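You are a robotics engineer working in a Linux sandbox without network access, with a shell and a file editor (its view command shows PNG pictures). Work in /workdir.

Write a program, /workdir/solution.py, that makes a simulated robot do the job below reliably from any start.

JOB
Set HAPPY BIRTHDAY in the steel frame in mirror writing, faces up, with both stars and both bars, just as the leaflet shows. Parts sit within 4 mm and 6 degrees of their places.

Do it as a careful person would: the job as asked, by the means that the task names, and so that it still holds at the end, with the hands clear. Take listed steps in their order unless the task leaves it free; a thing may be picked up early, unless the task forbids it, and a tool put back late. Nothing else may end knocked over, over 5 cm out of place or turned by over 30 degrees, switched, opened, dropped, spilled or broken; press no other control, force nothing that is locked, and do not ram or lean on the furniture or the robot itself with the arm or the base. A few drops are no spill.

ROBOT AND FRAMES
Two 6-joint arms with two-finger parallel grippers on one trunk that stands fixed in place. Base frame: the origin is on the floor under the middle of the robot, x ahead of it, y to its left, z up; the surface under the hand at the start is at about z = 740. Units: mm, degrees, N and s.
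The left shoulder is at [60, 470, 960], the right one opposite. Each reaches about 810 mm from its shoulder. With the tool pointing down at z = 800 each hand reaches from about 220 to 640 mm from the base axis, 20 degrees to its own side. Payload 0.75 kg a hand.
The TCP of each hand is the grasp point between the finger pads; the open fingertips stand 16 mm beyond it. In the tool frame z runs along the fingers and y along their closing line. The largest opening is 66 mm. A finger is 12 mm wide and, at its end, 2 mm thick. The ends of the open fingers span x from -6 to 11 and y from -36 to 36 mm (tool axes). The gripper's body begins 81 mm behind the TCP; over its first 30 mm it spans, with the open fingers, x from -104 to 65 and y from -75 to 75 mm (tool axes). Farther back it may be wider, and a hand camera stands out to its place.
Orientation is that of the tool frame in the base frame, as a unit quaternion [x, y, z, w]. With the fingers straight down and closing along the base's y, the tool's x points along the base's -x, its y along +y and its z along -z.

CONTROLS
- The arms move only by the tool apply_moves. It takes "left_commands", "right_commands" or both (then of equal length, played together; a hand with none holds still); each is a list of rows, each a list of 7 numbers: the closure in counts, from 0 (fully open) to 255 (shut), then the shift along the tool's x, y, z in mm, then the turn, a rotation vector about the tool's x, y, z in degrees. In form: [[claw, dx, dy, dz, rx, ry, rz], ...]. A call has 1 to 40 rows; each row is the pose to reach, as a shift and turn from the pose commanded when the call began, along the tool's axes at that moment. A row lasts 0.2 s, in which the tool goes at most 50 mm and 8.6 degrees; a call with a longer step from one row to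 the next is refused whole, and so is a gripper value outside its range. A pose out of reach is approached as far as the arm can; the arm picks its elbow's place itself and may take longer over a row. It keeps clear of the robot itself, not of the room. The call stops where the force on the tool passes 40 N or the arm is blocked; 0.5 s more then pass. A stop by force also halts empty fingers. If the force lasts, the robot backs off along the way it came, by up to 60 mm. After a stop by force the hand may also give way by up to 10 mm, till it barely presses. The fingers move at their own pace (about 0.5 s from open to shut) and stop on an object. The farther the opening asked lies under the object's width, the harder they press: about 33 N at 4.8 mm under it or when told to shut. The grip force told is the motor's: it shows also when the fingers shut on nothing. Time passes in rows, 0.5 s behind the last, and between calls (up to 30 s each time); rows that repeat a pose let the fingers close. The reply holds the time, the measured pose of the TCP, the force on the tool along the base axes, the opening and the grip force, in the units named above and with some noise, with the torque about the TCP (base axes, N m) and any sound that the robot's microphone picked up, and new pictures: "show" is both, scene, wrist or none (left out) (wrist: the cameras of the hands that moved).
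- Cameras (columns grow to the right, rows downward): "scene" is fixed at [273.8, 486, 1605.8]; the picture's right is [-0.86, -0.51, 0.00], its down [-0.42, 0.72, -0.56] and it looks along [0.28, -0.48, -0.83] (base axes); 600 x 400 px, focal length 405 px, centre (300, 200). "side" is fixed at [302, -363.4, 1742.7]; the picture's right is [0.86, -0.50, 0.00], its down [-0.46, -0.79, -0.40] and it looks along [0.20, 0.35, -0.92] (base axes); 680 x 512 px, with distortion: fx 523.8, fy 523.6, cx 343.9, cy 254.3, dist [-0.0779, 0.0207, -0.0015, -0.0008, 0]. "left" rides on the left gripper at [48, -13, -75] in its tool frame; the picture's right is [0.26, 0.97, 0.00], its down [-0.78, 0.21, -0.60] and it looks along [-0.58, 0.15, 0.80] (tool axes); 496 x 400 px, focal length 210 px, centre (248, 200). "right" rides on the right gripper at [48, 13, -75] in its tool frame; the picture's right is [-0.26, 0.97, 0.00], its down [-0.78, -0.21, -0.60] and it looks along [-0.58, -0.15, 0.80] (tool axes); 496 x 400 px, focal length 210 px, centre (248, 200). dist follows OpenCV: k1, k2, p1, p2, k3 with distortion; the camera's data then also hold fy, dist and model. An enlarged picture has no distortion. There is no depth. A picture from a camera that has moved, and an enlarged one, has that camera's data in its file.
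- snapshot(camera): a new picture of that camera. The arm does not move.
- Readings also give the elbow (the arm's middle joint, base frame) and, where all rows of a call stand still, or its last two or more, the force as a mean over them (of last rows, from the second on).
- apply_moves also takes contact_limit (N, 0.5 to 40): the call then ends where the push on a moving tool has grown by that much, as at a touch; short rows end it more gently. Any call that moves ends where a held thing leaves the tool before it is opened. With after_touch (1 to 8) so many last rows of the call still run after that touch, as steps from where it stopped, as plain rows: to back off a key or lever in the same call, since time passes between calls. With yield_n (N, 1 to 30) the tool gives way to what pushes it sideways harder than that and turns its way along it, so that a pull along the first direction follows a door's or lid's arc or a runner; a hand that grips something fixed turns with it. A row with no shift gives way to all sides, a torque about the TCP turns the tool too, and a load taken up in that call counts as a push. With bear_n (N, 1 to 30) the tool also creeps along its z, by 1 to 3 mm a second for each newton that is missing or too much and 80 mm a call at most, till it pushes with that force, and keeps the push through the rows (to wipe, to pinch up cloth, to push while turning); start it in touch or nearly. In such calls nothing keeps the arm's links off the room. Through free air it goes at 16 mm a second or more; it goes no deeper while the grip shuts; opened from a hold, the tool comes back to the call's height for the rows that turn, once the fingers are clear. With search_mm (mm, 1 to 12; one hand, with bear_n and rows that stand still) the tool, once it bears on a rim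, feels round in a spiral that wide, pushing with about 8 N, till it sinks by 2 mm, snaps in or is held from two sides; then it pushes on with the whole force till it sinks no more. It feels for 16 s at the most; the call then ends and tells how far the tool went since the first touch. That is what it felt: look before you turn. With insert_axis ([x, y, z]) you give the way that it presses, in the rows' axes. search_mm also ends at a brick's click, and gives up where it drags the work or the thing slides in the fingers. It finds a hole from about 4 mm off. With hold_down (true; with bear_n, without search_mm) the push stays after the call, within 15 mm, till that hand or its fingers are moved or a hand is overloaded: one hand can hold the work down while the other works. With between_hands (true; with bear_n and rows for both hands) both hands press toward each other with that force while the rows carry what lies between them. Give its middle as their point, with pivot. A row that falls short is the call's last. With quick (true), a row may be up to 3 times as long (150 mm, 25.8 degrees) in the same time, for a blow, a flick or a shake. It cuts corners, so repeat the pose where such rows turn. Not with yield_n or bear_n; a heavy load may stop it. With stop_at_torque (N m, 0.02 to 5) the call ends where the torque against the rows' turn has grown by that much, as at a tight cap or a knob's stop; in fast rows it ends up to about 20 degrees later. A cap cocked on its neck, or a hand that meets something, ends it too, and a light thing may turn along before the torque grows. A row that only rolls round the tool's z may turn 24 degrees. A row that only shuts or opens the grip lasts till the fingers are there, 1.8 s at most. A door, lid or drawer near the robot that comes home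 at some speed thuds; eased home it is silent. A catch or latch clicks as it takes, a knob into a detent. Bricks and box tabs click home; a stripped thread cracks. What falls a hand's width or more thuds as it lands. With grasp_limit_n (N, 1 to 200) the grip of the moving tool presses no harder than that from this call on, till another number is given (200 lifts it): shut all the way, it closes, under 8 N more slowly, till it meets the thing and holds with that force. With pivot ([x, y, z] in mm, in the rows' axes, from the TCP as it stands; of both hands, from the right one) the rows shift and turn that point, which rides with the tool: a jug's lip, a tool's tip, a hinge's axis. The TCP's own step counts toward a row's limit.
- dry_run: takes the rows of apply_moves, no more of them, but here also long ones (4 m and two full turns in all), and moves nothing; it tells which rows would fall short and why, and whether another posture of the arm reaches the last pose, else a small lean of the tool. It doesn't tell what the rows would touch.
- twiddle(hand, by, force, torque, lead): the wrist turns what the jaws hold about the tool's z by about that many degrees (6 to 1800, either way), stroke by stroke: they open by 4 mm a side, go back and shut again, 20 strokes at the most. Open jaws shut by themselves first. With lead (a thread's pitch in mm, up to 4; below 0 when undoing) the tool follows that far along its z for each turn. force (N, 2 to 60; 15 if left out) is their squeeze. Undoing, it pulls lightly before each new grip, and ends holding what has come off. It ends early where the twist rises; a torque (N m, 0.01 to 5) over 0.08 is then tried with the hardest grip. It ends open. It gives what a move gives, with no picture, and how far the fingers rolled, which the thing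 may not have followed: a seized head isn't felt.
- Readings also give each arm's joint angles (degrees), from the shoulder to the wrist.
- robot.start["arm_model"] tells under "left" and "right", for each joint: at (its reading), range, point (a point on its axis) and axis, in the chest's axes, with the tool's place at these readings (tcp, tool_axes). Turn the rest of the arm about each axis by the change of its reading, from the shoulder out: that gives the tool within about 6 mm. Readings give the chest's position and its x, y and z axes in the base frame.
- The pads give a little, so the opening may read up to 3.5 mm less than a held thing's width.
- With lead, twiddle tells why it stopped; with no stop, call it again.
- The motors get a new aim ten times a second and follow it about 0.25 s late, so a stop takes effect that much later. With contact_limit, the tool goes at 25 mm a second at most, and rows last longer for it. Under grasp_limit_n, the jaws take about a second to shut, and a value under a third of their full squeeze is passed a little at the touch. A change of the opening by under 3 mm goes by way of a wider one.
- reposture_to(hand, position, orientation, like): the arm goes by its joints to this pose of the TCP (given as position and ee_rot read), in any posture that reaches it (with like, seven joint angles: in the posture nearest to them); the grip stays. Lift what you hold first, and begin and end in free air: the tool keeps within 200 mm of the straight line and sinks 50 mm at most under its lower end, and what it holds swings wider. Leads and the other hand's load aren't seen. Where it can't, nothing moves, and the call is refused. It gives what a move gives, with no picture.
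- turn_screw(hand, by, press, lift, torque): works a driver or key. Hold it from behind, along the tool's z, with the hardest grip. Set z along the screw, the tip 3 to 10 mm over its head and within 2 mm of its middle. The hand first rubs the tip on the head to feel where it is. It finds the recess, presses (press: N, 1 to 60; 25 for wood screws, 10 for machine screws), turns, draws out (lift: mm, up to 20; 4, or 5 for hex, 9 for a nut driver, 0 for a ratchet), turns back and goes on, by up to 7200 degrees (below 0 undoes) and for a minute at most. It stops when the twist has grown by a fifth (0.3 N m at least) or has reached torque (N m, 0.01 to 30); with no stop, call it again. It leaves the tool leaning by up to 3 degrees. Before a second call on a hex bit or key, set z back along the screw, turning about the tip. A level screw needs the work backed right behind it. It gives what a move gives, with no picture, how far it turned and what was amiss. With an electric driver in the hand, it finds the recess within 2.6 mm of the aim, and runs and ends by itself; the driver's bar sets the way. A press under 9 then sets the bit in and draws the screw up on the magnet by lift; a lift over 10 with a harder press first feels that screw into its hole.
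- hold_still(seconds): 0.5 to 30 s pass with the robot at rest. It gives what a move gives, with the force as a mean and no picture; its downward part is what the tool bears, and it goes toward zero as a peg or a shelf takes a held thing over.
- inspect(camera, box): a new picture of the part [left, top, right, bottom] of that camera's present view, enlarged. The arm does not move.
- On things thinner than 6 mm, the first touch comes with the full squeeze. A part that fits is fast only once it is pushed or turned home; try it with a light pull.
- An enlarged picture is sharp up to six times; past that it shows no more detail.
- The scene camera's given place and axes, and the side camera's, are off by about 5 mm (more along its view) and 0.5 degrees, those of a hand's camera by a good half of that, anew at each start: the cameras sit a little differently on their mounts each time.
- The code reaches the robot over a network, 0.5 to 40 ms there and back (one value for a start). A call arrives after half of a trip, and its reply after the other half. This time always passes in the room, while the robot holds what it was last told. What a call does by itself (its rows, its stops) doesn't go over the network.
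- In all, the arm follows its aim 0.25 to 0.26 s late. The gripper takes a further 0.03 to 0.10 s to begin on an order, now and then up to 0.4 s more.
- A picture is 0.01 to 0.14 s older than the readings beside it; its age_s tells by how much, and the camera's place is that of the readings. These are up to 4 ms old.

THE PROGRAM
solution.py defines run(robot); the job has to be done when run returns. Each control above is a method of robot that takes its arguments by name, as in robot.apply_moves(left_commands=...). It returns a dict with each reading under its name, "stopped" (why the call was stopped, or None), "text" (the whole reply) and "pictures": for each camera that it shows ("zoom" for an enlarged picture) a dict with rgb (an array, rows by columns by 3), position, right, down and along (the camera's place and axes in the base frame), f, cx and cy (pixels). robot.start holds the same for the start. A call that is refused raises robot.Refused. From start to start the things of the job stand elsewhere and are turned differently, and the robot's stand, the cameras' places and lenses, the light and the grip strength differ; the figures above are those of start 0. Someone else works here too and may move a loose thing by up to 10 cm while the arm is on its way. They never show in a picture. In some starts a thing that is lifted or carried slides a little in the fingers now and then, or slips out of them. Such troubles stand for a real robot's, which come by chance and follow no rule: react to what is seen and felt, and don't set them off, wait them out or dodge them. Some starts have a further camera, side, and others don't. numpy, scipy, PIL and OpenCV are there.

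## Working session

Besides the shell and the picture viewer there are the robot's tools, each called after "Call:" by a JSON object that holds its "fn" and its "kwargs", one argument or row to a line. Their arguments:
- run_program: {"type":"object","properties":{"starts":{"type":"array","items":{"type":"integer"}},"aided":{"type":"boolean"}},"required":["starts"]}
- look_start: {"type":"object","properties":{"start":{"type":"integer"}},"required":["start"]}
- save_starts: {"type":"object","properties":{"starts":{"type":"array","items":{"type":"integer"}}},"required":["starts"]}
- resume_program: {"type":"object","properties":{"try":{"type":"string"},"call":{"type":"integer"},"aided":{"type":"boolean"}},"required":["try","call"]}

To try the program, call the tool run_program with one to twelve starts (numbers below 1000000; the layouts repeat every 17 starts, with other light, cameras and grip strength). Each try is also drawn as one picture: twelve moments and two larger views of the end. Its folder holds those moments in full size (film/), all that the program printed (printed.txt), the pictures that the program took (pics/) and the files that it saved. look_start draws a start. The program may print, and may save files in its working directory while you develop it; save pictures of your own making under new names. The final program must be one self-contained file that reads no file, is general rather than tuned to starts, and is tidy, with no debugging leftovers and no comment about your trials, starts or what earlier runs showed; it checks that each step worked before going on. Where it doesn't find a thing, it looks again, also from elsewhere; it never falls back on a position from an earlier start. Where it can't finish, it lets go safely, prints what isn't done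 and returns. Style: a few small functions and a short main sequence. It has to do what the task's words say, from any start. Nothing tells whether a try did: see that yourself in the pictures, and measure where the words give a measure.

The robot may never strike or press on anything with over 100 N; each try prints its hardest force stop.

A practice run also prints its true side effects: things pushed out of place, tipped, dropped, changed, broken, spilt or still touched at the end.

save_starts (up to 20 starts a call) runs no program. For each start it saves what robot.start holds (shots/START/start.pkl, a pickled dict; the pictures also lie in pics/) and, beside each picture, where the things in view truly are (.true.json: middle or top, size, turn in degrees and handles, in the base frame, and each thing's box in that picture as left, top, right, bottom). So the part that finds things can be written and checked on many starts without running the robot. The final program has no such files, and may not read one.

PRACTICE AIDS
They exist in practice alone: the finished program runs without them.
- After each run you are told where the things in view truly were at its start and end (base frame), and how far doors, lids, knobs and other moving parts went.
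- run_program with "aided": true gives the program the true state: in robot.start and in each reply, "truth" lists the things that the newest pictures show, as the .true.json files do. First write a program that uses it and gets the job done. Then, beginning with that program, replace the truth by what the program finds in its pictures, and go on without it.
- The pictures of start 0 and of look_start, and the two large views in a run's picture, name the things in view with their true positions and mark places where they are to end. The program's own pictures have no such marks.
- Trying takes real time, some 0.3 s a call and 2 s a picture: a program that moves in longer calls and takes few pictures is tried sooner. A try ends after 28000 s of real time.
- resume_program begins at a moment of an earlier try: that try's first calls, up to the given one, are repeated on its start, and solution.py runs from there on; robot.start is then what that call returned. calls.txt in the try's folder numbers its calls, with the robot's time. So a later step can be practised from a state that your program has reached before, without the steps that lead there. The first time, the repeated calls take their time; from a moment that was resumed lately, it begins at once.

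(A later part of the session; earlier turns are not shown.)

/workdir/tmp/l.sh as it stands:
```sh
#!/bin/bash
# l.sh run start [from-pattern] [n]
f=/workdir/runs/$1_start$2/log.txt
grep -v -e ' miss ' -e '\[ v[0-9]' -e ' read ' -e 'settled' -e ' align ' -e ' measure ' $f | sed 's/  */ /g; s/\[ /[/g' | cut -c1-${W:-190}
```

View /workdir/runs/012_start0/film.png

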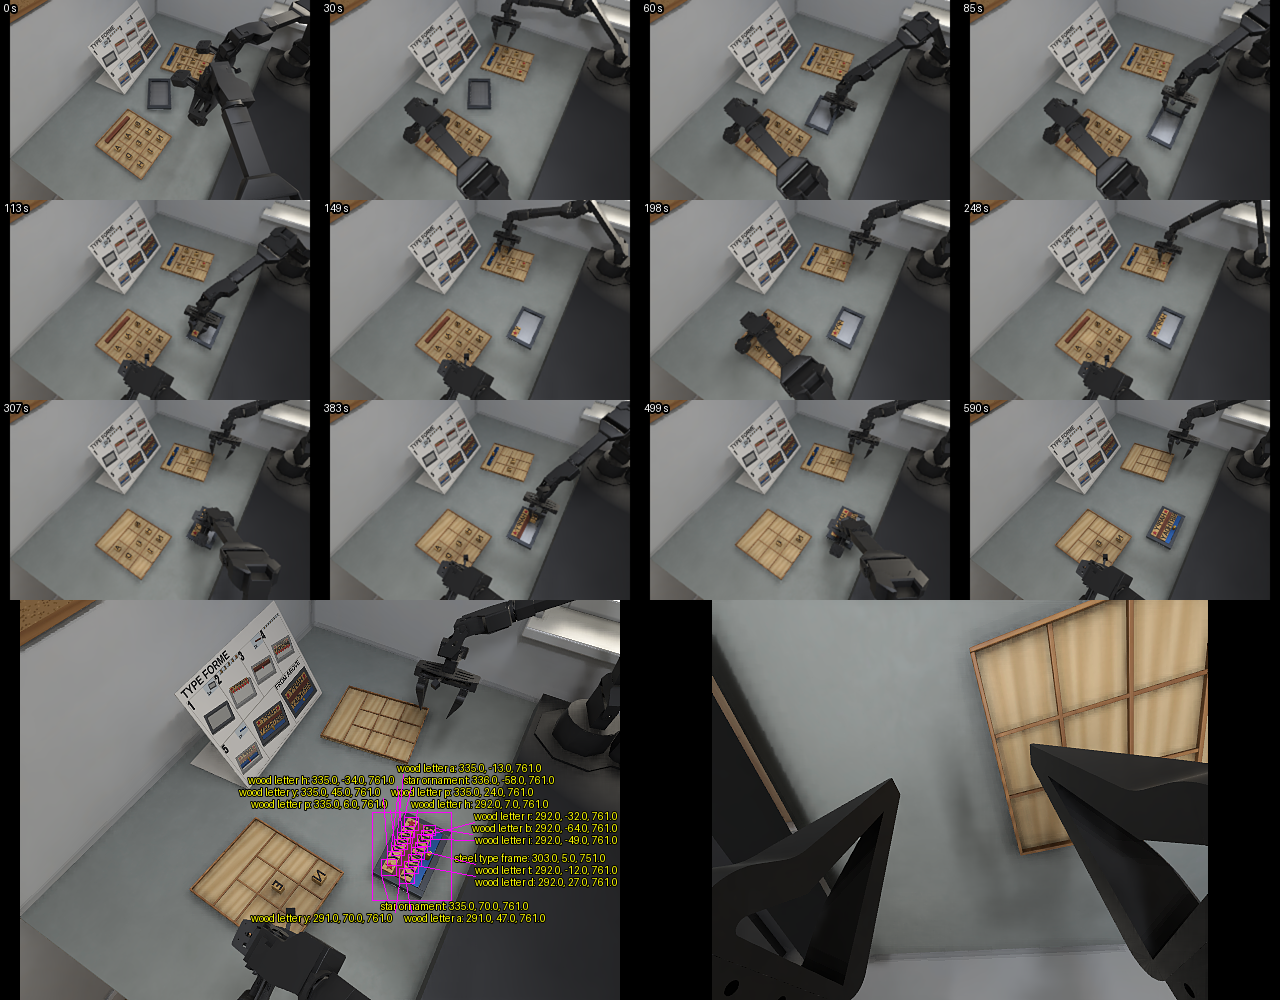

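```bash
cd /workdir; cp solution.py tmp/sol_012.py; for s in 0 4 7 5; do W=400 tmp/l.sh 012 $s | grep REVIEW | tail -1; done; grep -e 'align left' -e refound -e locate runs/012_start3/log.txt | cut -c1-120 | tail -24; ls runs/012_start3/*.jpg | tail -12
```

```text
REVIEW *(0.1 -0.6 0) Y(0.1 0.0 -0) P(0.2 0.2 -0) P(0.1 0.2 0) A(-0.1 0.4 0) H(0.1 0.4 0) *(0.5 0.3 0) brown(0.6 0.2 -0) B(0.4 -0.3 1) I(-0.0 -0.2 0) R(-0.1 -0.1 -0) T(-0.6 -0.1 0) H(-0.7 -0.3 -0) D(-0.7 -0.1 -0) A(-0.7 -0.2 -0) Y(-0.7 -1.0 -0) blue(-0.8 -8.2 -0) unseen [] t 585.2
REVIEW *(0.2 -1.1 0) Y(1.7 -1.5 0) P(1.7 -1.3 -0) P(1.5 -1.4 0) A(1.3 -1.2 0) H(1.4 -1.2 -0) *(1.7 -1.3 -0) brown(1.8 -1.3 -0) B(0.4 -0.9 1) I(0.4 -1.5 -0) R(0.5 -1.6 -1) T(0.3 -1.5 0) H(0.4 -1.5 -0) D(0.6 -1.4 -0) A(0.7 -1.5 -0) Y(-0.6 -1.5 -0) blue(0.4 -7.6 -1) unseen [] t 603.8
REVIEW *(0.3 -0.5 0) Y(0.9 -0.3 -0) P(1.2 -0.2 -0) P(1.4 -0.2 -0) A(1.4 -0.2 0) H(1.5 -0.4 -0) *(1.9 -0.5 -0) brown(0.2 0.0 -0) B(-0.5 -0.8 -0) I(-0.1 -0.7 -0) R(-0.1 -0.7 -0) T(-0.4 -0.6 -0) H(-0.4 -0.7 -0) D(-0.4 -0.5 -0) A(-0.4 -0.6 0) Y(-0.9 -1.0 -0) blue(0.1 -2.2 0) unseen [] t 576.0
REVIEW *(0.1 -0.6 0) Y(-0.1 0.2 -0) P(0.1 0.3 -0) P(0.0 0.3 0) A(-0.1 0.3 0) H(0.2 0.1 -1) *(0.9 -0.0 -0) brown(-0.1 0.3 -0) B(-0.6 -0.7 0) I(-0.4 -0.4 0) R(-0.4 -0.4 -1) T(-0.9 -0.3 -0) H(-1.0 -0.4 -0) D(-1.0 -0.1 -0) A(-1.3 -0.2 -0) Y(-1.1 -1.1 -0) blue(-0.2 -2.3 -1) unseen [] t 598.4
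locate frame [515.   -38.33 750.     0.     0.   -86.  ] 0.81
locate left case [571.67 218.33 748.     0.     0.   -90.  ] 0.91
locate right case [ 545.   -308.33  748.      0.      0.   -102.  ] 0.88
  align left left case [-3.26  8.01  3.91 -1.92 -1.57  1.61] 1.0
refound left case [566.72 223.23 748.     0.     0.   -91.61]
  align left left case [-0.36 -0.29  3.95 -2.23 -1.48 -0.32] 1.0
  align left left case [ 6.68 -2.49 16.33 -3.1  -3.54 -1.05] 1.0
refound right case [ 553.57 -312.4   748.      0.      0.    -98.48]
refound frame [514.51 -38.76 750.     0.     0.   -85.47]
refound frame [331.83 -16.1  750.     0.     0.   -93.29]
  align left frame [ -0.74 -11.04   5.82  -1.83   0.15   2.09] 0.97
  align left left case [-0.66  1.03 11.75 -2.18 -4.31 -0.26] 0.67
  align left left case [-4.62 -5.26 17.86 -2.12 -7.82 -0.21] 0.56
locate left case [561.67 221.67 748.     0.     0.   -93.  ] 0.9
  align left left case [-3.57 -5.31  3.3  -2.44 -1.33 -1.87] 0.66
locate left case [561.67 221.67 748.     0.     0.   -93.  ] 0.9
  align left left case [-3.74 -8.45  3.27 -2.44 -1.36 -1.84] 0.66
locate left case [561.67 221.67 748.     0.     0.   -93.  ] 0.9
  align left left case [-3.92 -8.03  3.41 -2.46 -1.35 -1.85] 0.66
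locate left case [561.67 221.67 748.     0.     0.   -93.  ] 0.9
  align left left case [-4.68 -6.75 19.13 -2.9  -6.16 -1.64] 0.52
locate left case [561.67 221.67 748.     0.     0.   -93.  ] 0.9
  align left left case [-3.79 -8.38  3.42 -2.49 -1.33 -1.85] 0.67
locate left case [561.67 221.67 748.     0.     0.   -93.  ] 0.9
runs/012_start3/v025_star.jpg
runs/012_start3/v026_review.jpg
runs/012_start3/v027_review.jpg
runs/012_start3/v028_left .jpg
runs/012_start3/v029_left .jpg
runs/012_start3/v030_left .jpg
runs/012_start3/v031_left .jpg
runs/012_start3/v032_left .jpg
runs/012_start3/v033_left .jpg
runs/012_start3/v034_left .jpg
runs/012_start3/v035_end.jpg
runs/012_start3/v036_end.jpg
```

```bash
cd /workdir; ls; ls dev tmp | head -100; wc -l dev/p*.py; cat dev/build.sh; cat dev/p1.py
```

```text
__pycache__
dev
pics
runs
shots
solution.py
start0
tmp
dev:
ba.py
base0.py
build.sh
devlog.py
p1.py
p2.py
p3.py
p4.py
p5.py
tools.py
vt.py
x1.py

tmp:
a.png
a.py
bars.py
bars2.py
dev_ctx2
g1.png
g2.png
grid.py
l.sh
lag.py
lean.py
m.py
m2.py
m3.py
m4.py
m5.py
mv.py
reach.py
sol_012.py
t1.py
t2.py
t3.py
t4.py
t5.py
views.pkl
  244 dev/p1.py
  165 dev/p2.py
  179 dev/p3.py
  189 dev/p4.py
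  288 dev/p5.py
 1065 total
#!/bin/bash
# usage: build.sh dev [extra files] | build.sh final
cd /workdir/dev
mode=$1; shift
if [ "$mode" = final ]; then cat p1.py p2.py p3.py p4.py p5.py | grep -v '# DEV$' > ../solution.py
else cat p1.py devlog.py p2.py p3.py p4.py p5.py "$@" > ../solution.py; fi
python3 -m py_compile ../solution.py && wc -l ../solution.py
"""Set HAPPY BIRTHDAY in the steel frame, in the order of the leaflet.

The frame is drawn to where both arms reach it. Each part is then found with a hand camera,
carried over, brought up against its neighbour and lowered along it. The arms' readings are
only good to some millimetres and degrees, so every look also corrects the hand's pose
against the type case or the frame. Units: mm and degrees. A thing's own axes: x to the right,
y away from the reader, z up from the middle of its underside.
"""
import itertools
from collections import namedtuple
from functools import lru_cache

import cv2
import numpy as np
from scipy.ndimage import maximum_filter1d
from scipy.spatial.transform import Rotation

TABLE = 740.0
CASE_FLOOR, FRAME_FLOOR = TABLE + 8, TABLE + 10
INNER_X, INNER_Y, WALL, WALL_HEIGHT = 78.65, 45.1, 15.0, 13.0
DEPTH, BODY, RELIEF = 25.2, 20.0, 3.0
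WIDTHS = {"A": 20.5, "B": 18.4, "D": 19.6, "E": 15.5, "H": 21.5, "I": 12.1, "N": 23.3, "P": 17.6,
          "R": 22.4, "T": 16.4, "Y": 24.3, "*": 26.9}
SIZES = {kind: (width, DEPTH, BODY) for kind, width in WIDTHS.items()}
SIZES.update(brown=(155.3, 17.7, 13.2), blue=(155.3, 19.4, 12.0))
KNOB_TOP = 34.0

# Weights on log red, green and blue in which a thing stands out from what lies round it.
INK = (-2.0, 0.0, 1.2)
RED = (3.0, -3.0, 0.0)
BLUE = (-1.0, 0.0, 1.0)
WOOD = (1.5, 0.0, -1.5)
STEEL = (-1.5, -2.5, 3.0)
DARK = (-0.3, -0.4, -0.3)


class Trouble(Exception):
    """A step that could not be done."""


# ---------------------------------------------------------------- poses

def pose(position=(0, 0, 0), rotation=np.eye(3)):
    result = np.eye(4)
    result[:3, :3], result[:3, 3] = rotation, position
    return result


def shift(x=0.0, y=0.0, z=0.0):
    return pose((x, y, z))


def turn(axes, *angles):
    return pose(rotation=Rotation.from_euler(axes, angles if len(angles) > 1 else angles[0], degrees=True).as_matrix())


def twist(vector):
    """The pose for a shift and a rotation vector."""
    return pose(vector[:3], Rotation.from_rotvec(vector[3:], degrees=True).as_matrix())


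def untwist(motion):
    return np.r_[motion[:3, 3], Rotation.from_matrix(motion[:3, :3]).as_rotvec(degrees=True)]


def inverse(place):
    return pose(-place[:3, :3].T @ place[:3, 3], place[:3, :3].T)


def carry(place, points):
    return np.asarray(points, float) @ place[:3, :3].T + place[:3, 3]


def upright(x, y, z, yaw):
    return shift(x, y, z) @ turn("z", yaw)


def yaw_of(place):
    return np.degrees(np.arctan2(place[1, 0], place[0, 0]))


def lean_of(place):
    return np.degrees(np.arccos(np.clip(place[2, 2], -1, 1)))


def wrap(angle, period=360):
    return (angle + period / 2) % period - period / 2


def difference(goal, place):
    """The shift and the turn, along the base axes, that take place to goal."""
    return untwist(pose(goal[:3, 3] - place[:3, 3], goal[:3, :3] @ place[:3, :3].T))


def moved(place, step):
    """The pose after a shift and a turn about its own origin, along the base axes."""
    return pose(place[:3, 3] + step[:3], twist(step)[:3, :3] @ place[:3, :3])


# ---------------------------------------------------------------- shapes
# An outline has a row for each point on an edge: place (3), outward normal (3), direction of
# the edge (3), height of the side wall under it (1) and the colour weights of the thing (3).

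def edge(start, end, outward, drop, colour, spacing=2.5):
    start, end = np.asarray(start, float), np.asarray(end, float)
    length = np.linalg.norm(end - start)
    count = max(2, int(length / spacing))
    points = start + np.outer((np.arange(count) + 0.5) / count, end - start)
    return np.c_[points, np.tile(np.r_[outward, (end - start) / length, drop, colour], (count, 1))]


def rectangle(left, right, near, far, top, drop, colour, hollow=False, spacing=2.5):
    corners = np.array([(left, near, top), (right, near, top), (right, far, top), (left, far, top)])[::-1 if hollow else 1]
    sides = np.roll(corners, -1, axis=0) - corners
    normals = np.cross(sides, (0, 0, 1)) / np.linalg.norm(sides, axis=1, keepdims=True)
    return np.vstack([edge(a, a + side, normal, drop, colour, spacing) for a, side, normal in zip(corners, sides, normals)])


def placed(outline, place):
    rotation = place[:3, :3].T
    return np.c_[carry(place, outline[:, :3]), outline[:, 3:6] @ rotation, outline[:, 6:9] @ rotation, outline[:, 9:]]


def bowl(stem, left, top, bottom, radius):
    """The middle line of a stroke that runs from a stem round to the left and back."""
    quarter = np.radians(np.arange(90, 181, 10))
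    arc = radius * np.c_[1 + np.cos(quarter), np.sin(quarter) - 1]
    return [(stem, top), *(arc + (left, top)), *(arc[::-1] * (1, -1) + (left, bottom)), (stem, bottom)]


def stem(x):
    return [(x, -13), (x, 13)]


def beam(y, left=-13, right=13):
    return [(left, y), (right, y)]


STROKES = {
    "A": [[(-8.3, -13), (0, 11), (8.3, -13)], beam(-4, -5, 5)],
    "B": [stem(6), bowl(6, -5.15, 9.25, 0.5, 4.37), bowl(6, -6, 0.5, -9.25, 4.87)],
    "D": [stem(6.6), bowl(6.6, -6.6, 9.25, -9.25, 6.1)],
    "E": [stem(4.55), beam(9.25), beam(-9.25), beam(0, -2.2)],
    "H": [stem(-7.55), stem(7.55), beam(0.2)],
    "I": [stem(0), beam(9.25), beam(-9.25)],
    "N": [stem(-8.5), stem(8.5), [(-8, -11), (8, 11)]],
    "P": [stem(5.55), bowl(5.55, -5.6, 9.25, -1.05, 5.15)],
    "R": [stem(8), bowl(8, -6.95, 9.25, -0.5, 4.87), [(0, -0.5), (-8.8, -13)]],
    "T": [stem(0), beam(9.25)],
    "Y": [[(-10, 13), (0, -0.6), (10, 13)], [(0, -0.6), (0, -13)]],
}


@lru_cache(None)
def glyph(kind):
    """The raised face of a block as a mask of 32 by 32 mm, at 10 px a mm."""
    def pixels(points):
        return np.int32(np.round((np.array(points) * (10, -10) + 159.5) * 16))

    mask = np.zeros((320, 320), np.uint8)
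    if kind == "*":
        angles, radii = np.radians(90 + 36 * np.arange(10)), np.tile([10.85, 4.93], 5)
        return cv2.fillPoly(mask, [pixels(np.c_[radii * np.cos(angles), radii * np.sin(angles) - 0.7])], 1, shift=4)
    cv2.polylines(mask, [pixels(stroke) for stroke in STROKES[kind]], False, 1, 34, shift=4)
    along = abs(np.arange(320) - 159.5) / 10
    return mask * np.uint8(np.outer(along < 11, along < WIDTHS[kind] / 2 - 1.45))


@lru_cache(None)
def glyph_outline(kind):
    rows = []
    for contour in cv2.findContours(glyph(kind), cv2.RETR_LIST, cv2.CHAIN_APPROX_NONE)[0]:
        corners = (cv2.approxPolyDP(contour, 1.5, True)[:, 0] - 159.5) / (10, -10)
        for start, end in zip(corners, np.roll(corners, -1, axis=0)):
            length = np.linalg.norm(end - start)
            if length > 1.5:
                outward = (end[1] - start[1]) / length, (start[0] - end[0]) / length, 0
                rows.append(edge((*start, BODY + RELIEF), (*end, BODY + RELIEF), outward, RELIEF,
                                 RED if kind == "*" else INK, spacing=1.2))
    return np.vstack(rows)


def body_outline(kind):
    width, depth, height = SIZES[kind]
    colour = {"brown": RED, "blue": BLUE}.get(kind, WOOD)
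    sides = rectangle(-width / 2, width / 2, -depth / 2, depth / 2, height, height, colour)
    if kind in WIDTHS:
        return sides
    ends = rectangle(-width / 2, width / 2, -depth / 2, depth / 2, height, height, colour, spacing=0.8)
    return np.vstack([sides, ends[ends[:, 3] != 0]])


def part_outline(kind):
    return glyph_outline(kind) if kind in WIDTHS else body_outline(kind)


def case_outline():
    """The compartments of a type case: their floors are lighter than the dividers round them."""
    columns, rows = [(-111.3, -37), (-33, 33), (37, 111.3)], [(2, 60), (-60, -2), (-127.2, -64)]
    cells = [(*column, *row) for column in columns for row in rows] + [(-111.3, 111.3, 64, 125.6)]
    outline = np.vstack([rectangle(*cell, 3.0, 3.0, RED, hollow=True, spacing=6) for cell in cells])
    rim = (abs(outline[:, 0]) > 111) | (abs(outline[:, 1]) > 125.5)
    outline[rim, 2] = outline[rim, 9] = 7.2
    return outline


def rim_outline():
    return rectangle(-115, 115, -130.8, 129.2, 7.2, 15.2, WOOD, spacing=5)


def frame_outline():
    x, y = INNER_X, INNER_Y
    return np.vstack([rectangle(-x, x, -y, y, WALL_HEIGHT, WALL_HEIGHT, STEEL, hollow=True),
                      rectangle(-x - WALL, x + WALL, -y - WALL, y + WALL, WALL_HEIGHT, WALL_HEIGHT, STEEL)])


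def solid(kind, place):
    """A part as a box that hides what lies behind it: its pose and two opposite corners."""
    width, depth, height = SIZES[kind]
    return place, np.array([-width / 2, -depth / 2, 0]), np.array([width / 2, depth / 2, height])


def walls(frame):
    x, y, top = INNER_X, INNER_Y, WALL_HEIGHT
    spans = [(-x - WALL, -y, -x, y), (x, -y, x + WALL, y), (-x, -y - WALL, x, -y), (-x, y, x, y + WALL)]
    return [(frame, np.array([a, b, 0]), np.array([c, d, top])) for a, b, c, d in spans]


def fingertip_outline(opening):
    """The edges of both fingers near their ends, from the point midway between the tips."""
    rows = []
    for side in (-1, 1):
        y = side * opening / 2
        rows += [edge((5, y, 0), (-5, y, 0), (0, -side * 0.5, 1), 0, DARK, 0.7),
                 edge((-5, y, 0), (-9.6, y, -22), (-1, -side * 0.5, 0), 0, DARK, 1.5),
                 edge((5, y + side * 1.4, 0), (8.4, y + side * 10.6, -22), (0.5, side * 0.2, 0.5), 0, DARK, 1.5)]
    return np.vstack(rows)


FINGER = np.array([(x, y, z) for z, xs, ys in [(0, (-5, 5), (0, 1.5)), (-45, (-15, 12), (0, 21)), (-66, (-42, 22), (0, 32)),
                                             (-80, (-104, 22), (0, 45))]
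                   for x in xs for y in ys], float)
```

```bash
cd /workdir; cat dev/p2.py; cat dev/devlog.py
```

```text
# ---------------------------------------------------------------- seeing

class View:
    """A picture with the pose of its camera and a mask of the pixels that the fingers cover."""

    def __init__(self, picture, correction=np.eye(4)):
        axes = np.stack([picture["right"], picture["down"], picture["along"]], axis=1)
        self.eye = correction @ pose(picture["position"], Rotation.from_matrix(axes).as_matrix())
        self.focal, self.centre = picture["f"], np.array([picture["cx"], picture["cy"]]) - 0.5
        rgb = np.float32(picture["rgb"])
        if picture.get("dist") is not None:
            lens = np.array([[self.focal, 0, self.centre[0]], [0, self.focal, self.centre[1]], [0, 0, 1]])
            rgb = cv2.undistort(rgb, lens, np.asarray(picture["dist"], float))
        self.log = np.log(cv2.GaussianBlur(rgb, (0, 0), 0.8) + 25)
        self.covered = np.zeros(rgb.shape[:2], np.uint8)

    def pixels(self, points):
        local = carry(inverse(self.eye), points)
        return local[..., :2] / np.maximum(local[..., 2:], 1.0) * self.focal + self.centre

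    def cover(self, points):
        hull = cv2.convexHull(np.int32(self.pixels(points)))
        cv2.fillConvexPoly(self.covered, hull, 1)
        cv2.polylines(self.covered, [hull], True, 1, 7)

    def shows(self, pixels):
        covered = cv2.remap(self.covered, np.float32(pixels), None, cv2.INTER_NEAREST, borderValue=1)
        return covered == 0

    def sample(self, pixels):
        return cv2.remap(self.log, np.float32(pixels), None, cv2.INTER_LINEAR, borderMode=cv2.BORDER_REPLICATE)

    def plan(self, place, half, scale):
        """The xy plane of a pose as seen from straight above, and where the picture shows it."""
        steps = (np.arange(2 * int(half * scale)) + 0.5) / scale - int(half * scale) / scale
        x, y = np.meshgrid(steps, -steps)
        pixels = self.pixels(carry(place, np.stack([x, y, 0 * x], axis=-1)))
        return self.sample(pixels), self.shows(pixels)


def hidden(points, eye, solids):
    """Which points have a box between them and the camera."""
    result = np.zeros(len(points), bool)
    for place, low, high in solids:
        local = carry(inverse(place), points)
        rays = carry(inverse(place), eye) - local + 1e-9
        first, second = (low + 0.2 - local) / rays, (high - 0.2 - local) / rays
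        enter, leave = np.minimum(first, second).max(axis=1), np.maximum(first, second).min(axis=1)
        result |= (enter < leave) & (leave > 0)
    return result


def contour(outline, eye):
    """Where a thing ends as seen from eye: at the foot of the side walls that face it, else at their top."""
    facing = np.sum(outline[:, 3:6] * (eye - outline[:, :3]), axis=1) > 0
    return outline[:, :3] + np.cross(outline[:, 6:9], outline[:, 3:6]) * (facing * outline[:, 9])[:, None]


def silhouette(view, outline, solids):
    """The visible points of an outline: places, pixels, outward normals in the picture, colours."""
    eye = view.eye[:3, 3]
    points = contour(outline, eye)
    pixels = view.pixels(points)
    along = view.pixels(points + outline[:, 6:9]) - pixels
    normals = along[:, ::-1] * (1, -1) / np.maximum(np.linalg.norm(along, axis=1, keepdims=True), 1e-6)
    normals *= np.sign(np.sum(normals * (view.pixels(points + outline[:, 3:6]) - pixels), axis=1, keepdims=True))
    seen = view.shows(pixels[None])[0] & ~hidden(points + 0.5 * outline[:, 3:6], eye, solids)
    return points[seen], pixels[seen], normals[seen], outline[seen, 10:]


def edges_near(view, pixels, normals, colours, reach):
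    """Across each point: how clear an edge of its colour lies at each pixel, and exactly where."""
    steps = np.arange(-reach - 2, reach + 3)
    across = pixels[:, None] + normals[:, None] * steps[:, None]
    along = (normals[:, ::-1] * (1, -1))[:, None]
    level = np.einsum("ijk,ik->ij", sum(view.sample(across + along * k) for k in (-1.5, 0, 1.5)) / 3, colours)
    fall = level[:, :-2] - level[:, 2:]
    before, middle, after = fall[:, :-2], fall[:, 1:-1], fall[:, 2:]
    peak = (middle > before) & (middle >= after) & (middle > 0.03) & view.shows(across[:, 2:-2])
    offsets = steps[2:-2] + peak * 0.5 * (before - after) / np.minimum(before - 2 * middle + after, -1e-6)
    return peak * middle ** 2 / (middle ** 2 + 0.15 ** 2), offsets


def best_guess(clearness, slopes, free):
    """The motion, in units of its spread, that lays most points on edges, by a narrowing random search."""
    random, reach = np.random.default_rng(0), clearness.shape[1] // 2
    mean, cover, rows = np.zeros(6), np.diag(free * 1.3 ** 2), np.arange(len(slopes))
    for count in (3000, 800, 600, 400, 400):
        guesses = random.multivariate_normal(mean, cover, count)
        tolerance = np.sqrt(np.mean(np.sum(slopes @ cover * slopes, axis=1))) / 4
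        blunt = maximum_filter1d(clearness, 2 * int(tolerance + 1) + 1, axis=1)
        scores = blunt[rows, np.clip(np.rint(guesses @ slopes.T).astype(int) + reach, 0, 2 * reach)].mean(axis=1)
        best = guesses[np.argsort(0.004 * np.sum(guesses ** 2, axis=1) - scores)[:20]]
        mean, cover = best[:8].mean(axis=0), 1.2 * np.cov(best.T) + 0.03 * cover
    return mean


def fit(view, outline, pivot, spread, solids=()):
    """Lay an outline on its edges in a picture.

    spread tells how far off it may be, as a shift and a turn in the axes of pivot. Returns the
    motion that brings it there and the share of its visible points that then lie on an edge.
    """
    spread, state, share = np.asarray(spread, float), np.zeros(6), 0.0
    for stage in range(4):
        motion = pivot @ twist(state * spread) @ inverse(pivot)
        points, pixels, normals, colours = silhouette(view, placed(outline, motion), solids)
        if len(points) < 20:
            return np.eye(4), 0.0
        nudges = [pivot @ twist((state + step) * spread) @ inverse(motion @ pivot) for step in 0.01 * np.eye(6)]
        slopes = np.stack([np.sum((view.pixels(carry(m, points)) - pixels) * normals, axis=1) for m in nudges], 1) * 100
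        doubt = np.sqrt(np.mean(np.sum(slopes ** 2, axis=1)))
        reach = int(np.clip(3.5 * doubt, 6, 120)) if stage == 0 else 8
        clearness, offsets = edges_near(view, pixels, normals, colours, reach)
        some = slice(None, None, 1 + len(points) // 400)
        step = best_guess(clearness[some], slopes[some], spread > 0) if stage == 0 else np.zeros(6)
        for blur in [(3, 2), (3, 2.2, 1.6), (1.6, 1.2), (1.1, 1.0, 0.9)][stage]:
            weights = clearness * np.exp(-0.5 * ((offsets - (slopes @ step)[:, None]) / blur) ** 2)
            total = weights.sum(axis=1)
            trust = slopes.T * total / (total + 0.15) / 2.0 ** 2
            targets = np.sum(weights * offsets, axis=1) / np.maximum(total, 1e-9)
            step = np.linalg.solve(trust @ slopes + np.eye(6), trust @ targets - state)
        state += step
        share = np.mean(np.any((clearness > 0.15) & (abs(offsets - (slopes @ step)[:, None]) < 1.6), axis=1))
    return pivot @ twist(state * spread) @ inverse(pivot), share


def search(view, outline, around, half, yaws, scale, count=1):
    """The likeliest poses of a thing that stands within half of around, each with its score."""
    top, eye = outline[:, 2].max(), carry(inverse(around), view.eye[:3, 3])
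    margin = int(np.linalg.norm(outline[:, :2], axis=1).max() * scale + 2 * outline[:, 9].max() * scale + 2)
    image, shown = view.plan(around @ shift(z=top), (int(half * scale) + margin + 0.01) / scale, scale)
    level = image @ np.float32(outline[0, 10:])
    fall = np.dstack([-cv2.Sobel(level, -1, 1, 0), cv2.Sobel(level, -1, 0, 1)]) / 4
    fall *= (cv2.erode(np.uint8(shown), None) / np.hypot(np.linalg.norm(fall, axis=2), 0.2))[..., None]
    scores = []
    for yaw in yaws:
        turned = placed(outline, turn("z", yaw))
        points = contour(turned, eye)
        flat = points[:, :2] + (eye - points)[:, :2] * (top - points[:, 2:]) / (eye[2] - points[:, 2:])
        cells = np.clip(np.rint(flat * (scale, -scale)).astype(int) + margin, 0, 2 * margin)
        template = np.zeros((2 * margin + 1, 2 * margin + 1, 2), np.float32)
        np.add.at(template, (cells[:, 1], cells[:, 0]), turned[:, 3:5] / len(cells))
        scores.append(cv2.matchTemplate(fall, template, cv2.TM_CCORR))
    best, which, found = np.max(scores, axis=0), np.argmax(scores, axis=0), []
    for _ in range(count):
        _, score, _, (column, row) = cv2.minMaxLoc(best)
        x, y = (np.array([column, row]) + 0.5 - len(best) / 2) / (scale, -scale)
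        found.append((around @ upright(x, y, 0, yaws[which[row, column]]), score))
        cv2.circle(best, (column, row), int(0.6 * margin), -1, -1)
    return found


def likeness(view, kind, place):
    """How well the face of a block at this pose matches the glyph of a kind, from -1 to 1."""
    image, shown = view.plan(place @ shift(z=BODY + RELIEF), 16, 2)
    along = abs(np.arange(64) - 31.5) / 2
    face = shown & np.outer(along < DEPTH / 2 - 0.5, along < WIDTHS[kind] / 2 - 0.5)
    model = cv2.GaussianBlur(cv2.resize(np.float32(glyph(kind)), (64, 64), interpolation=cv2.INTER_AREA), (0, 0), 1)
    level = image @ np.float32(RED if kind == "*" else INK)
    if face.sum() < 2.5 * DEPTH * WIDTHS[kind] or level[face].std() < 0.05:
        return 0.0
    return np.corrcoef(level[face], model[face])[0, 1]


import time as _time, pickle as _pickle
np.set_printoptions(precision=2, suppress=True, linewidth=220)
_LOG = open("log.txt", "w")
_COUNT = [0]
def log(*a):
    print(*[round(float(x), 2) if isinstance(x, (float, np.floating)) else x for x in a], file=_LOG, flush=True)
def show(tag, view, *outlines, solids=()):
    im = np.clip(np.exp(view.log) - 25, 0, 255).astype(np.uint8)
    cv2.drawContours(im, cv2.findContours(view.covered, cv2.RETR_LIST, cv2.CHAIN_APPROX_NONE)[0], -1, (255, 0, 255), 1)
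    for o, col in zip(outlines, itertools.cycle([(0, 255, 0), (0, 255, 255), (255, 255, 0)])):
        for u in silhouette(view, o, solids)[1]:
            cv2.circle(im, (int(u[0] * 16), int(u[1] * 16)), 10, col, -1, cv2.LINE_AA, 4)
    _COUNT[0] += 1
    name = f"v{_COUNT[0]:03d}_{tag.replace('*', 'star')}"
    cv2.putText(im, name, (4, 14), 0, 0.5, (255, 255, 255), 1, cv2.LINE_AA)
    cv2.imwrite(name + ".jpg", np.ascontiguousarray(im[..., ::-1]), [1, 88])
    log("   [", name, "]")
def brief(place):
    return np.r_[place[:3, 3], Rotation.from_matrix(place[:3, :3]).as_euler("xyz", degrees=True)]


def record(*a):
    with open("moves.pkl", "ab") as f: _pickle.dump(a, f)
def truly(hand, near):
    things = hand.truth["things"] if isinstance(hand.truth, dict) else hand.truth
    fr = [t for t in things or [] if "frame" in t["name"]]
    if not fr: return ""
    F = upright(*fr[0]["centre"][:2], 750, fr[0]["yaw"])
    rest = [(carry(inverse(F), t["centre"]) - (0, 0, 11.5), t) for t in things if t is not fr[0]]
    if not rest: return ""
    p, t = min(rest, key=lambda x: np.linalg.norm(x[0] - near[:3]))
    return f"TRUE {t['name'][-3:]} {p} {t['yaw'] - fr[0]['yaw']} {t['tilt']}"
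```

```bash
cd /workdir; cat dev/p3.py
```

```text
# ---------------------------------------------------------------- arms

SIDES = {"left": 1, "right": -1}
LOWEST, HIGHEST = np.array([-170, -100, -67, -170, 5, -174]), np.array([170, 69.5, 84, 170, 124, 174])
FRICTION = np.array([0.56, 1.15, 0.75, 0.2, 0.2, 0.3])  # how far a joint's aim turns back before it follows
WIDEST = 66.0
CLEAR = TABLE + 50  # what moves at this height passes over everything


def arm_pose(side, joints):
    return (shift(60, 470 * SIDES[side], 960) @ turn("ZY", *joints[:2]) @ shift(60, 0, 300) @ turn("y", joints[2])
            @ shift(300) @ turn("XYX", *joints[3:]) @ turn("y", 90) @ shift(z=200))


def arm_joints(side, tool):
    """The joint angles for a pose of the tool; out of reach, those of the stretched arm."""
    x, y, z = carry(tool, (0, 0, -200)) - (60, 470 * SIDES[side], 960)
    upper, span = np.hypot(60, 300), np.linalg.norm([x, y, z])
    rise = np.arctan2(z, np.hypot(x, y))
    near, far = np.arccos(np.clip([(span ** 2 + 3600) / (2 * upper * span), (span ** 2 - 3600) / (600 * span)], -1, 1))
    waist, shoulder, slope = np.degrees([np.arctan2(y, x), np.arctan2(300, 60) - rise - near, far - rise])
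    wrist = inverse(turn("ZY", waist, slope)) @ tool @ turn("y", -90)
    return np.r_[waist, shoulder, slope - shoulder, Rotation.from_matrix(wrist[:3, :3]).as_euler("XYX", degrees=True)]


def pointing(heading, pitch=0.0, roll=0.0):
    """Fingers down. At heading 0 they close along y, and the camera sits towards -x."""
    return turn("z", heading) @ turn("y", 180) @ turn("yx", pitch, roll)


def rows_between(side, start, end):
    """Poses of the tool from one set of joint angles to another, each within a row's step of the last."""
    step = difference(arm_pose(side, end), arm_pose(side, start))
    count = int(max(np.linalg.norm(step[:3]) / 45, np.linalg.norm(step[3:]) / 7.5, abs(end - start).max() / 10)) + 1
    return [arm_pose(side, joints) for joints in np.linspace(start, end, count + 1)[1:]]


class Hand:
    """One arm. Poses are true ones, of the point midway between the fingertips unless said otherwise."""

    def __init__(self, robot, side):
        self.robot, self.side, self.sign = robot, side, SIDES[side]
        self.note(robot.start)
        self.command, self.opening = self.reading, WIDEST
        self.way, self.lag = np.zeros(6), np.zeros(6)
        self.aim = self.joints
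        self.tips, self.tips_known = shift(4, 0, 16), False
        self.bias, self.biases = np.zeros(6), {}
        self.load = None

    def note(self, reply):
        rotation = Rotation.from_quat(reply[self.side + "_ee_rot"]).as_matrix()
        self.reading, self.width = pose(reply[self.side + "_position"], rotation), reply[self.side + "_width"]
        self.joints = arm_joints(self.side, self.reading)
        self.picture = (reply.get("pictures") or {}).get(self.side)
        self.force = np.array(reply[self.side + "_wrist_force"])  # DEV
        self.clock = reply["clock"]  # DEV
        self.truth = reply.get("truth")  # DEV

    @property
    def place(self):
        return moved(self.reading, self.bias) @ self.tips

    def joints_for(self, place):
        return arm_joints(self.side, moved(place @ inverse(self.tips), -self.bias))

    def reaches(self, place, elbow=-45.0):
        """Whether a pose lies within the joints' ranges, with the elbow no straighter than given."""
        joints = self.joints_for(place)
        return bool(np.all(joints > LOWEST + 3) and np.all(joints < HIGHEST - 3) and joints[2] > elbow)

    def send(self, commands, look=False, **options):
        """Play commanded poses of the tool. Tells whether they ran to their end."""
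        claw = float(np.clip(255 * (1 - self.opening / WIDEST), 0, 255))
        for first in range(0, len(commands), 40):
            batch = commands[first:first + 40]
            rows = [[claw, *map(float, untwist(inverse(self.command) @ command))] for command in batch]
            show = "wrist" if look and first + 40 >= len(commands) else "none"
            reply = self.robot.apply_moves(**{self.side + "_commands": rows}, show=show, **options)
            self.note(reply)
            self.command = batch[-1]
            if reply["stopped"]:
                log("  STOPPED", reply["stopped"])  # DEV
                self.command, self.aim = self.reading, self.joints
                self.way, self.lag = np.zeros(6), np.zeros(6)
            if self.load and self.width < self.load.width - 5:
                self.load.lose()
            if reply["stopped"]:
                return False
        return True

    def follow(self, course, free=True, look=False):
        """Run through joint angles, each led by its friction. A free run also learns how they lag."""
        commands = []
        for joints in course:
            step = joints - self.aim
            way = np.where(abs(step) > 0.03, np.sign(step), self.way)
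            change = (self.way - way) * FRICTION / 2
            self.way, self.lag = way, self.lag + change
            if not commands and change.any():
                commands.append(self.aim - self.lag)
            self.aim = np.where(abs(step) > 0.03, joints, self.aim)
            commands.append(self.aim - self.lag)
        commands = np.clip(commands + commands[-1:], LOWEST, HIGHEST)
        starts = [arm_joints(self.side, self.command), *commands]
        done = self.send([row for pair in zip(starts, commands) for row in rows_between(self.side, *pair)], look)
        if done and free:
            log("    ", self.side, "miss", difference(self.reading, arm_pose(self.side, self.aim)), "dq", self.joints - self.aim, "way", self.way, "t", self.clock)  # DEV
            record(self.side, self.joints, self.aim, commands[-1], self.way, len(course), self.clock)  # DEV
            self.aim, self.lag = self.joints, self.lag + 0.7 * (self.joints - commands[-1] - self.lag)
        return done

    def go(self, *places, pace=30.0, free=True, look=False):
        """Move along straight lines, pace to a row, and slow down towards the end of each."""
        start, course = moved(arm_pose(self.side, self.aim), self.bias) @ self.tips, [self.aim]
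        for end in places:
            step, roll = difference(end, start), course[-1][5]
            count = int(max(np.linalg.norm(step[:3]) / pace, np.linalg.norm(step[3:]) / 5.5) + 1.5)
            shares = np.r_[np.arange(1, count) / (count - 0.6), 1.0]
            line = np.array([self.joints_for(moved(start, step * share)) for share in shares])
            line[:, 5] = roll + shares * (line[-1, 5] - roll)
            start, course = end, [*course, *line]
        return self.follow(course[1:], free, look)

    def travel(self, goal, look=False):
        """Go to a pose by a way that stays above what stands on the table."""
        clear = CLEAR + (self.load.hang if self.load else 10)
        start, height = self.place, max(min(self.place[2, 3], goal[2, 3]), clear)
        stops = [shift(z=height - place[2, 3]) @ place for place in (start, goal) if place[2, 3] < height - 4]
        self.go(*stops, goal, pace=35, look=look)

    def park(self):
        self.travel(shift(400, 330 * self.sign, 880) @ pointing(90 * self.sign, 15))

    def settle(self, goal, sideways=1.2, height=1.0):
        """Work off what a move has left over."""
        for _ in range(5):
            miss = difference(goal, self.place)
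            if np.hypot(*miss[:2]) < sideways and abs(miss[2]) < height and np.linalg.norm(miss[3:]) < 1.2:
                break
            self.go(goal)
        log("   settled", _, difference(goal, self.place))  # DEV

    def grip(self, opening, **options):
        self.opening = opening
        self.send([self.command] * 2, **options)

    def view(self, around=None, size=50.0):
        """The present picture of the hand's camera, or an enlarged one of size round a point."""
        if self.picture is None:
            self.picture = self.robot.snapshot(camera=self.side)["pictures"][self.side]
        correction, picture = moved(self.reading, self.bias) @ inverse(self.reading), self.picture
        if around is not None:
            picture = enlarged(self.robot, self.side, View(picture, correction), around, size)
        view = View(picture, correction)
        for side in (-1, 1):
            view.cover(carry(self.place, (FINGER + (0, self.width / 2 + 1, 0)) * (1, side, 1)))
        return view

    def find_tips(self):
        """The camera sits a little differently each time, so see where the open fingertips lie for it."""
        view = self.view()
        view.covered[:] = 0
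        outline = placed(fingertip_outline(self.width + 0.7), self.place)
        motion, share = fit(view, outline, self.place, (3, 3, 3, 0.3, 0.3, 0.3))
        if share > 0.7:
            self.tips, self.tips_known = self.tips @ inverse(self.place) @ motion @ self.place, True
        log("tips", self.side, untwist(self.tips), share)  # DEV


def enlarged(robot, camera, view, around, size):
    rows, columns = view.covered.shape
    width = np.clip(size * view.focal / carry(inverse(view.eye), around)[2], columns / 6, columns)
    half = np.array([width, width * rows / columns]) / 2
    middle = np.clip(view.pixels(around), half, (columns, rows) - half)
    box = [int(value) for value in (*(middle - half), *(middle + half))]
    return robot.inspect(camera=camera, box=box)["pictures"]["zoom"]
```

```bash
cd /workdir; cat dev/p4.py
```

```text
# ---------------------------------------------------------------- what lies on the table

class Holder:
    """A type case or the frame. It is what a hand's pose is corrected against."""

    def __init__(self, name, outline, rim, around, yaws):
        self.name, self.outline, self.rim, self.around, self.yaws = name, outline, rim, around, yaws
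        self.place = None


class Part:
    """A block or a bar, with its pose in the axes of the holder that it lies in or near."""

    def __init__(self, kind, holder, place):
        self.kind, self.holder, self.slot = kind, holder, None
        self.place = place

    @property
    def place(self):
        return self.holder.place @ self.local

    @place.setter
    def place(self, place):
        self.local = inverse(self.holder.place) @ place


def measure(view, kind, place, spread, solids=()):
    """The pose of a part that is expected near place, or None if it is not seen there."""
    pivot = place @ shift(z=SIZES[kind][2])
    motion, share = fit(view, placed(part_outline(kind), place), pivot, spread, solids)
    log("  measure", kind, untwist(inverse(pivot) @ motion @ pivot), share, likeness(view, kind, motion @ place) if kind in WIDTHS else "")  # DEV
    if share < 0.75 or kind not in WIDTHS: show(kind, view, placed(part_outline(kind), motion @ place), solids=solids)  # DEV
    return motion @ place if share > 0.75 else None


class Bench:
    """The robot's two hands and what it knows of the things on the table."""

    def __init__(self, robot):
        self.robot, self.parts = robot, []
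        self.hands = {side: Hand(robot, side) for side in SIDES}
        self.frame = Holder("frame", frame_outline(), frame_outline(), upright(450, 0, FRAME_FLOOR, -90), range(-88, 90, 4))
        self.cases = {side: Holder(side + " case", case_outline(), rim_outline(), upright(520, 270 * sign, CASE_FLOOR, -90),
                                   range(-45, 46, 3)) for side, sign in SIDES.items()}

    @property
    def set_parts(self):
        return [part for part in self.parts if part.slot]

    def solids(self, but=None):
        boxes = [solid(part.kind, part.place) for part in self.parts if part is not but]
        boxes += [solid(hand.load.kind, hand.load.place) for hand in self.hands.values() if hand.load]
        return boxes + (walls(self.frame.place) if self.frame.place is not None else [])

    def make_room(self, hand):
        for other in self.hands.values():
            if other is not hand and other.sign * other.place[1, 3] < 200:
                other.park()

    def overviews(self):
        """Views of the whole table, from ever other places."""
        fixed = [name for name in ("scene", "side") if name in self.robot.start["pictures"]]
        for x, y, z, heading in ((320, 430, 960, 25), (330, 200, 1020, 0), (400, 330, 1000, 60)):
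            for hand in self.hands.values():
                hand.travel(shift(x, y * hand.sign, z) @ pointing(heading * hand.sign))
            yield [View(self.robot.snapshot(camera=name)["pictures"][name]) for name in fixed]
            yield [hand.view() for hand in self.hands.values()]

    def locate(self, holder, views=None):
        """Find a holder roughly."""
        for views in itertools.chain([views] if views else [], self.overviews()):
            found = [search(view, holder.rim, holder.around, 250, holder.yaws, 0.3)[0] for view in views]
            place, score = max(found, key=lambda item: item[1])
            log("locate", holder.name, brief(place), score)  # DEV
            if score > 0.6:
                holder.place = place
                return
        raise Trouble(f"the {holder.name} was not found")

    def align(self, hand, holder):
        """Correct the hand's pose by how it sees the holder. Tells whether the holder was there."""
        before, solids = hand.bias, self.solids()
        marks = [placed(glyph_outline(part.kind)[::3], part.place) for part in self.set_parts
                 if hand.load and part.holder is holder and part.kind in WIDTHS]
        outline = np.vstack([placed(holder.outline, holder.place), *marks])
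        first = (2.5, 2.5, 1.2, 0.7, 0.7, 0.7) if holder in hand.biases else (8, 8, 5, 3, 3, 3)
        for spread in (first, (1.2, 1.2, 0.8, 0.4, 0.4, 0.4)):
            motion, share = fit(hand.view(), outline, hand.place, spread, solids)
            hand.bias = difference(inverse(motion) @ moved(hand.reading, hand.bias), hand.reading)
        log("  align", hand.side, holder.name, hand.bias, share)  # DEV
        if share < 0.9 or hand.load: show(holder.name[:5], hand.view(), outline, solids=solids)  # DEV
        if share < 0.7:
            hand.bias = before
            return False
        hand.biases[holder] = hand.bias
        return True

    def refind(self, hand, holder):
        """Take the holder's place from the hand's picture. Tells whether the holder was in it."""
        expected, planar = holder.place, [0, 1, 5]
        holder.place, before = search(hand.view(), holder.rim, expected, 130, range(-45, 46, 3), 0.3)[0][0], hand.bias
        for each in self.hands.values():
            each.biases.pop(holder, None)
        if not self.align(hand, holder):
            holder.place = expected
            return False
        seen = inverse(hand.place) @ holder.place
        hand.bias[planar] = before[planar]
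        seen = hand.place @ seen
        holder.place = upright(*seen[:2, 3], expected[2, 3], yaw_of(seen))
        log("refound", holder.name, brief(holder.place))  # DEV
        return True

    def visit(self, hand, holder, local):
        """Take the hand to a pose over a holder and align it there, wherever the holder has got to."""
        for _ in range(6):
            self.make_room(hand)
            expected, hand.bias = holder.place, hand.biases.get(holder, hand.bias)
            hand.travel(expected @ local, look=True)
            if not hand.tips_known:
                hand.find_tips()
            if any(holder in each.biases for each in self.hands.values()) and self.align(hand, holder):
                return
            if not self.refind(hand, holder):
                self.locate(holder)
            elif np.linalg.norm(holder.place[:2, 3] - expected[:2, 3]) < 20:
                return
        raise Trouble(f"the {hand.side} hand does not see the {holder.name}")

    def is_free(self, place, but=None):
        return all(np.linalg.norm(part.place[:2, 3] - place[:2, 3]) > 11 for part in self.parts if part is not but)

    def recheck(self, view, part):
        """Take a part's pose anew from a view. Tells whether it is still at or near its place."""
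        def guesses():
            yield part.place
            for place, _ in search(view, part_outline(part.kind), part.place, 20, range(-24, 25, 4), 1.2, 2):
                yield place

        for guess in guesses():
            place = measure(view, part.kind, guess, (2.5, 2.5, 0, 0, 0, 3), self.solids(but=part))
            if place is not None and self.is_free(place, but=part) and (part.kind not in WIDTHS or likeness(view, part.kind, place) > 0.8):
                part.place = place
                return True
        return False

    def read(self, view, holder, around, half, yaws):
        """Add the blocks that a view shows near a pose, each as the kind that it is most like."""
        seen = []
        for kind in WIDTHS:
            for place, score in search(view, glyph_outline(kind), around, half, yaws, 1.2, 3):
                if score > 0.45 and view.plan(place @ shift(z=BODY), 15, 1)[1].all():
                    seen.append((likeness(view, kind, place) + 0.3 * score, kind, place))
        for score, kind, place in sorted(seen, key=lambda item: -item[0]):
            if score > 1.02 and self.is_free(place):
                self.parts.append(Part(kind, holder, place))
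                log("  read", kind, brief(self.parts[-1].local), score)  # DEV

    def spot_bars(self, view, holder, around, half, yaws):
        for kind in {"brown", "blue"} - {part.kind for part in self.parts}:
            place, score = search(view, body_outline(kind), around, half, yaws, 0.7)[0]
            motion, share = fit(view, placed(body_outline(kind), place), place, (2, 2, 0, 0, 0, 2))
            log("  bar", kind, brief(inverse(holder.place) @ motion @ place), score, share)  # DEV
            show(kind, view, placed(body_outline(kind), motion @ place))  # DEV
            if score > 0.4 and share > 0.8:
                self.parts.append(Part(kind, holder, motion @ place))

    def take_stock(self, hand):
        case = self.cases[hand.side]
        for y in (-60, 0, 70):
            self.visit(hand, case, shift(hand.sign * 10, y - 20, 135) @ pointing(90 + 90 * hand.sign, 20))
            middle = case.place @ shift(0, y)
            self.read(hand.view(middle[:3, 3], 270), case, middle, 100, (-8, 0, 8))
        self.spot_bars(hand.view(), case, case.place @ shift(0, 90), 40, range(-12, 13, 3))

    def review(self, hand):
        """Look down on the frame and take the poses of the parts that are set."""
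        hand.opening, unseen = WIDEST, self.set_parts
        for x, y, z in ((25, 0, 75), (-10, 20, 95), (60, -20, 95)):
            self.visit(hand, self.frame, shift(-hand.sign * x, y, z) @ pointing(90 + 90 * hand.sign, 15))
            view = hand.view(carry(self.frame.place, (0, 0, BODY)), 240) if unseen else None
            unseen = [part for part in unseen if not self.recheck(view, part)]
            if view: show("review", view, *[placed(part_outline(part.kind), part.place) for part in self.set_parts])  # DEV
            if not unseen:
                break
        log("REVIEW", " ".join(f"{p.kind}({p.local[0, 3] - p.slot.x:.1f} {p.local[1, 3] - p.slot.y:.1f} {yaw_of(p.local):.0f})" for p in self.set_parts), "unseen", [p.kind for p in unseen], "t", hand.clock)  # DEV
        return unseen
```

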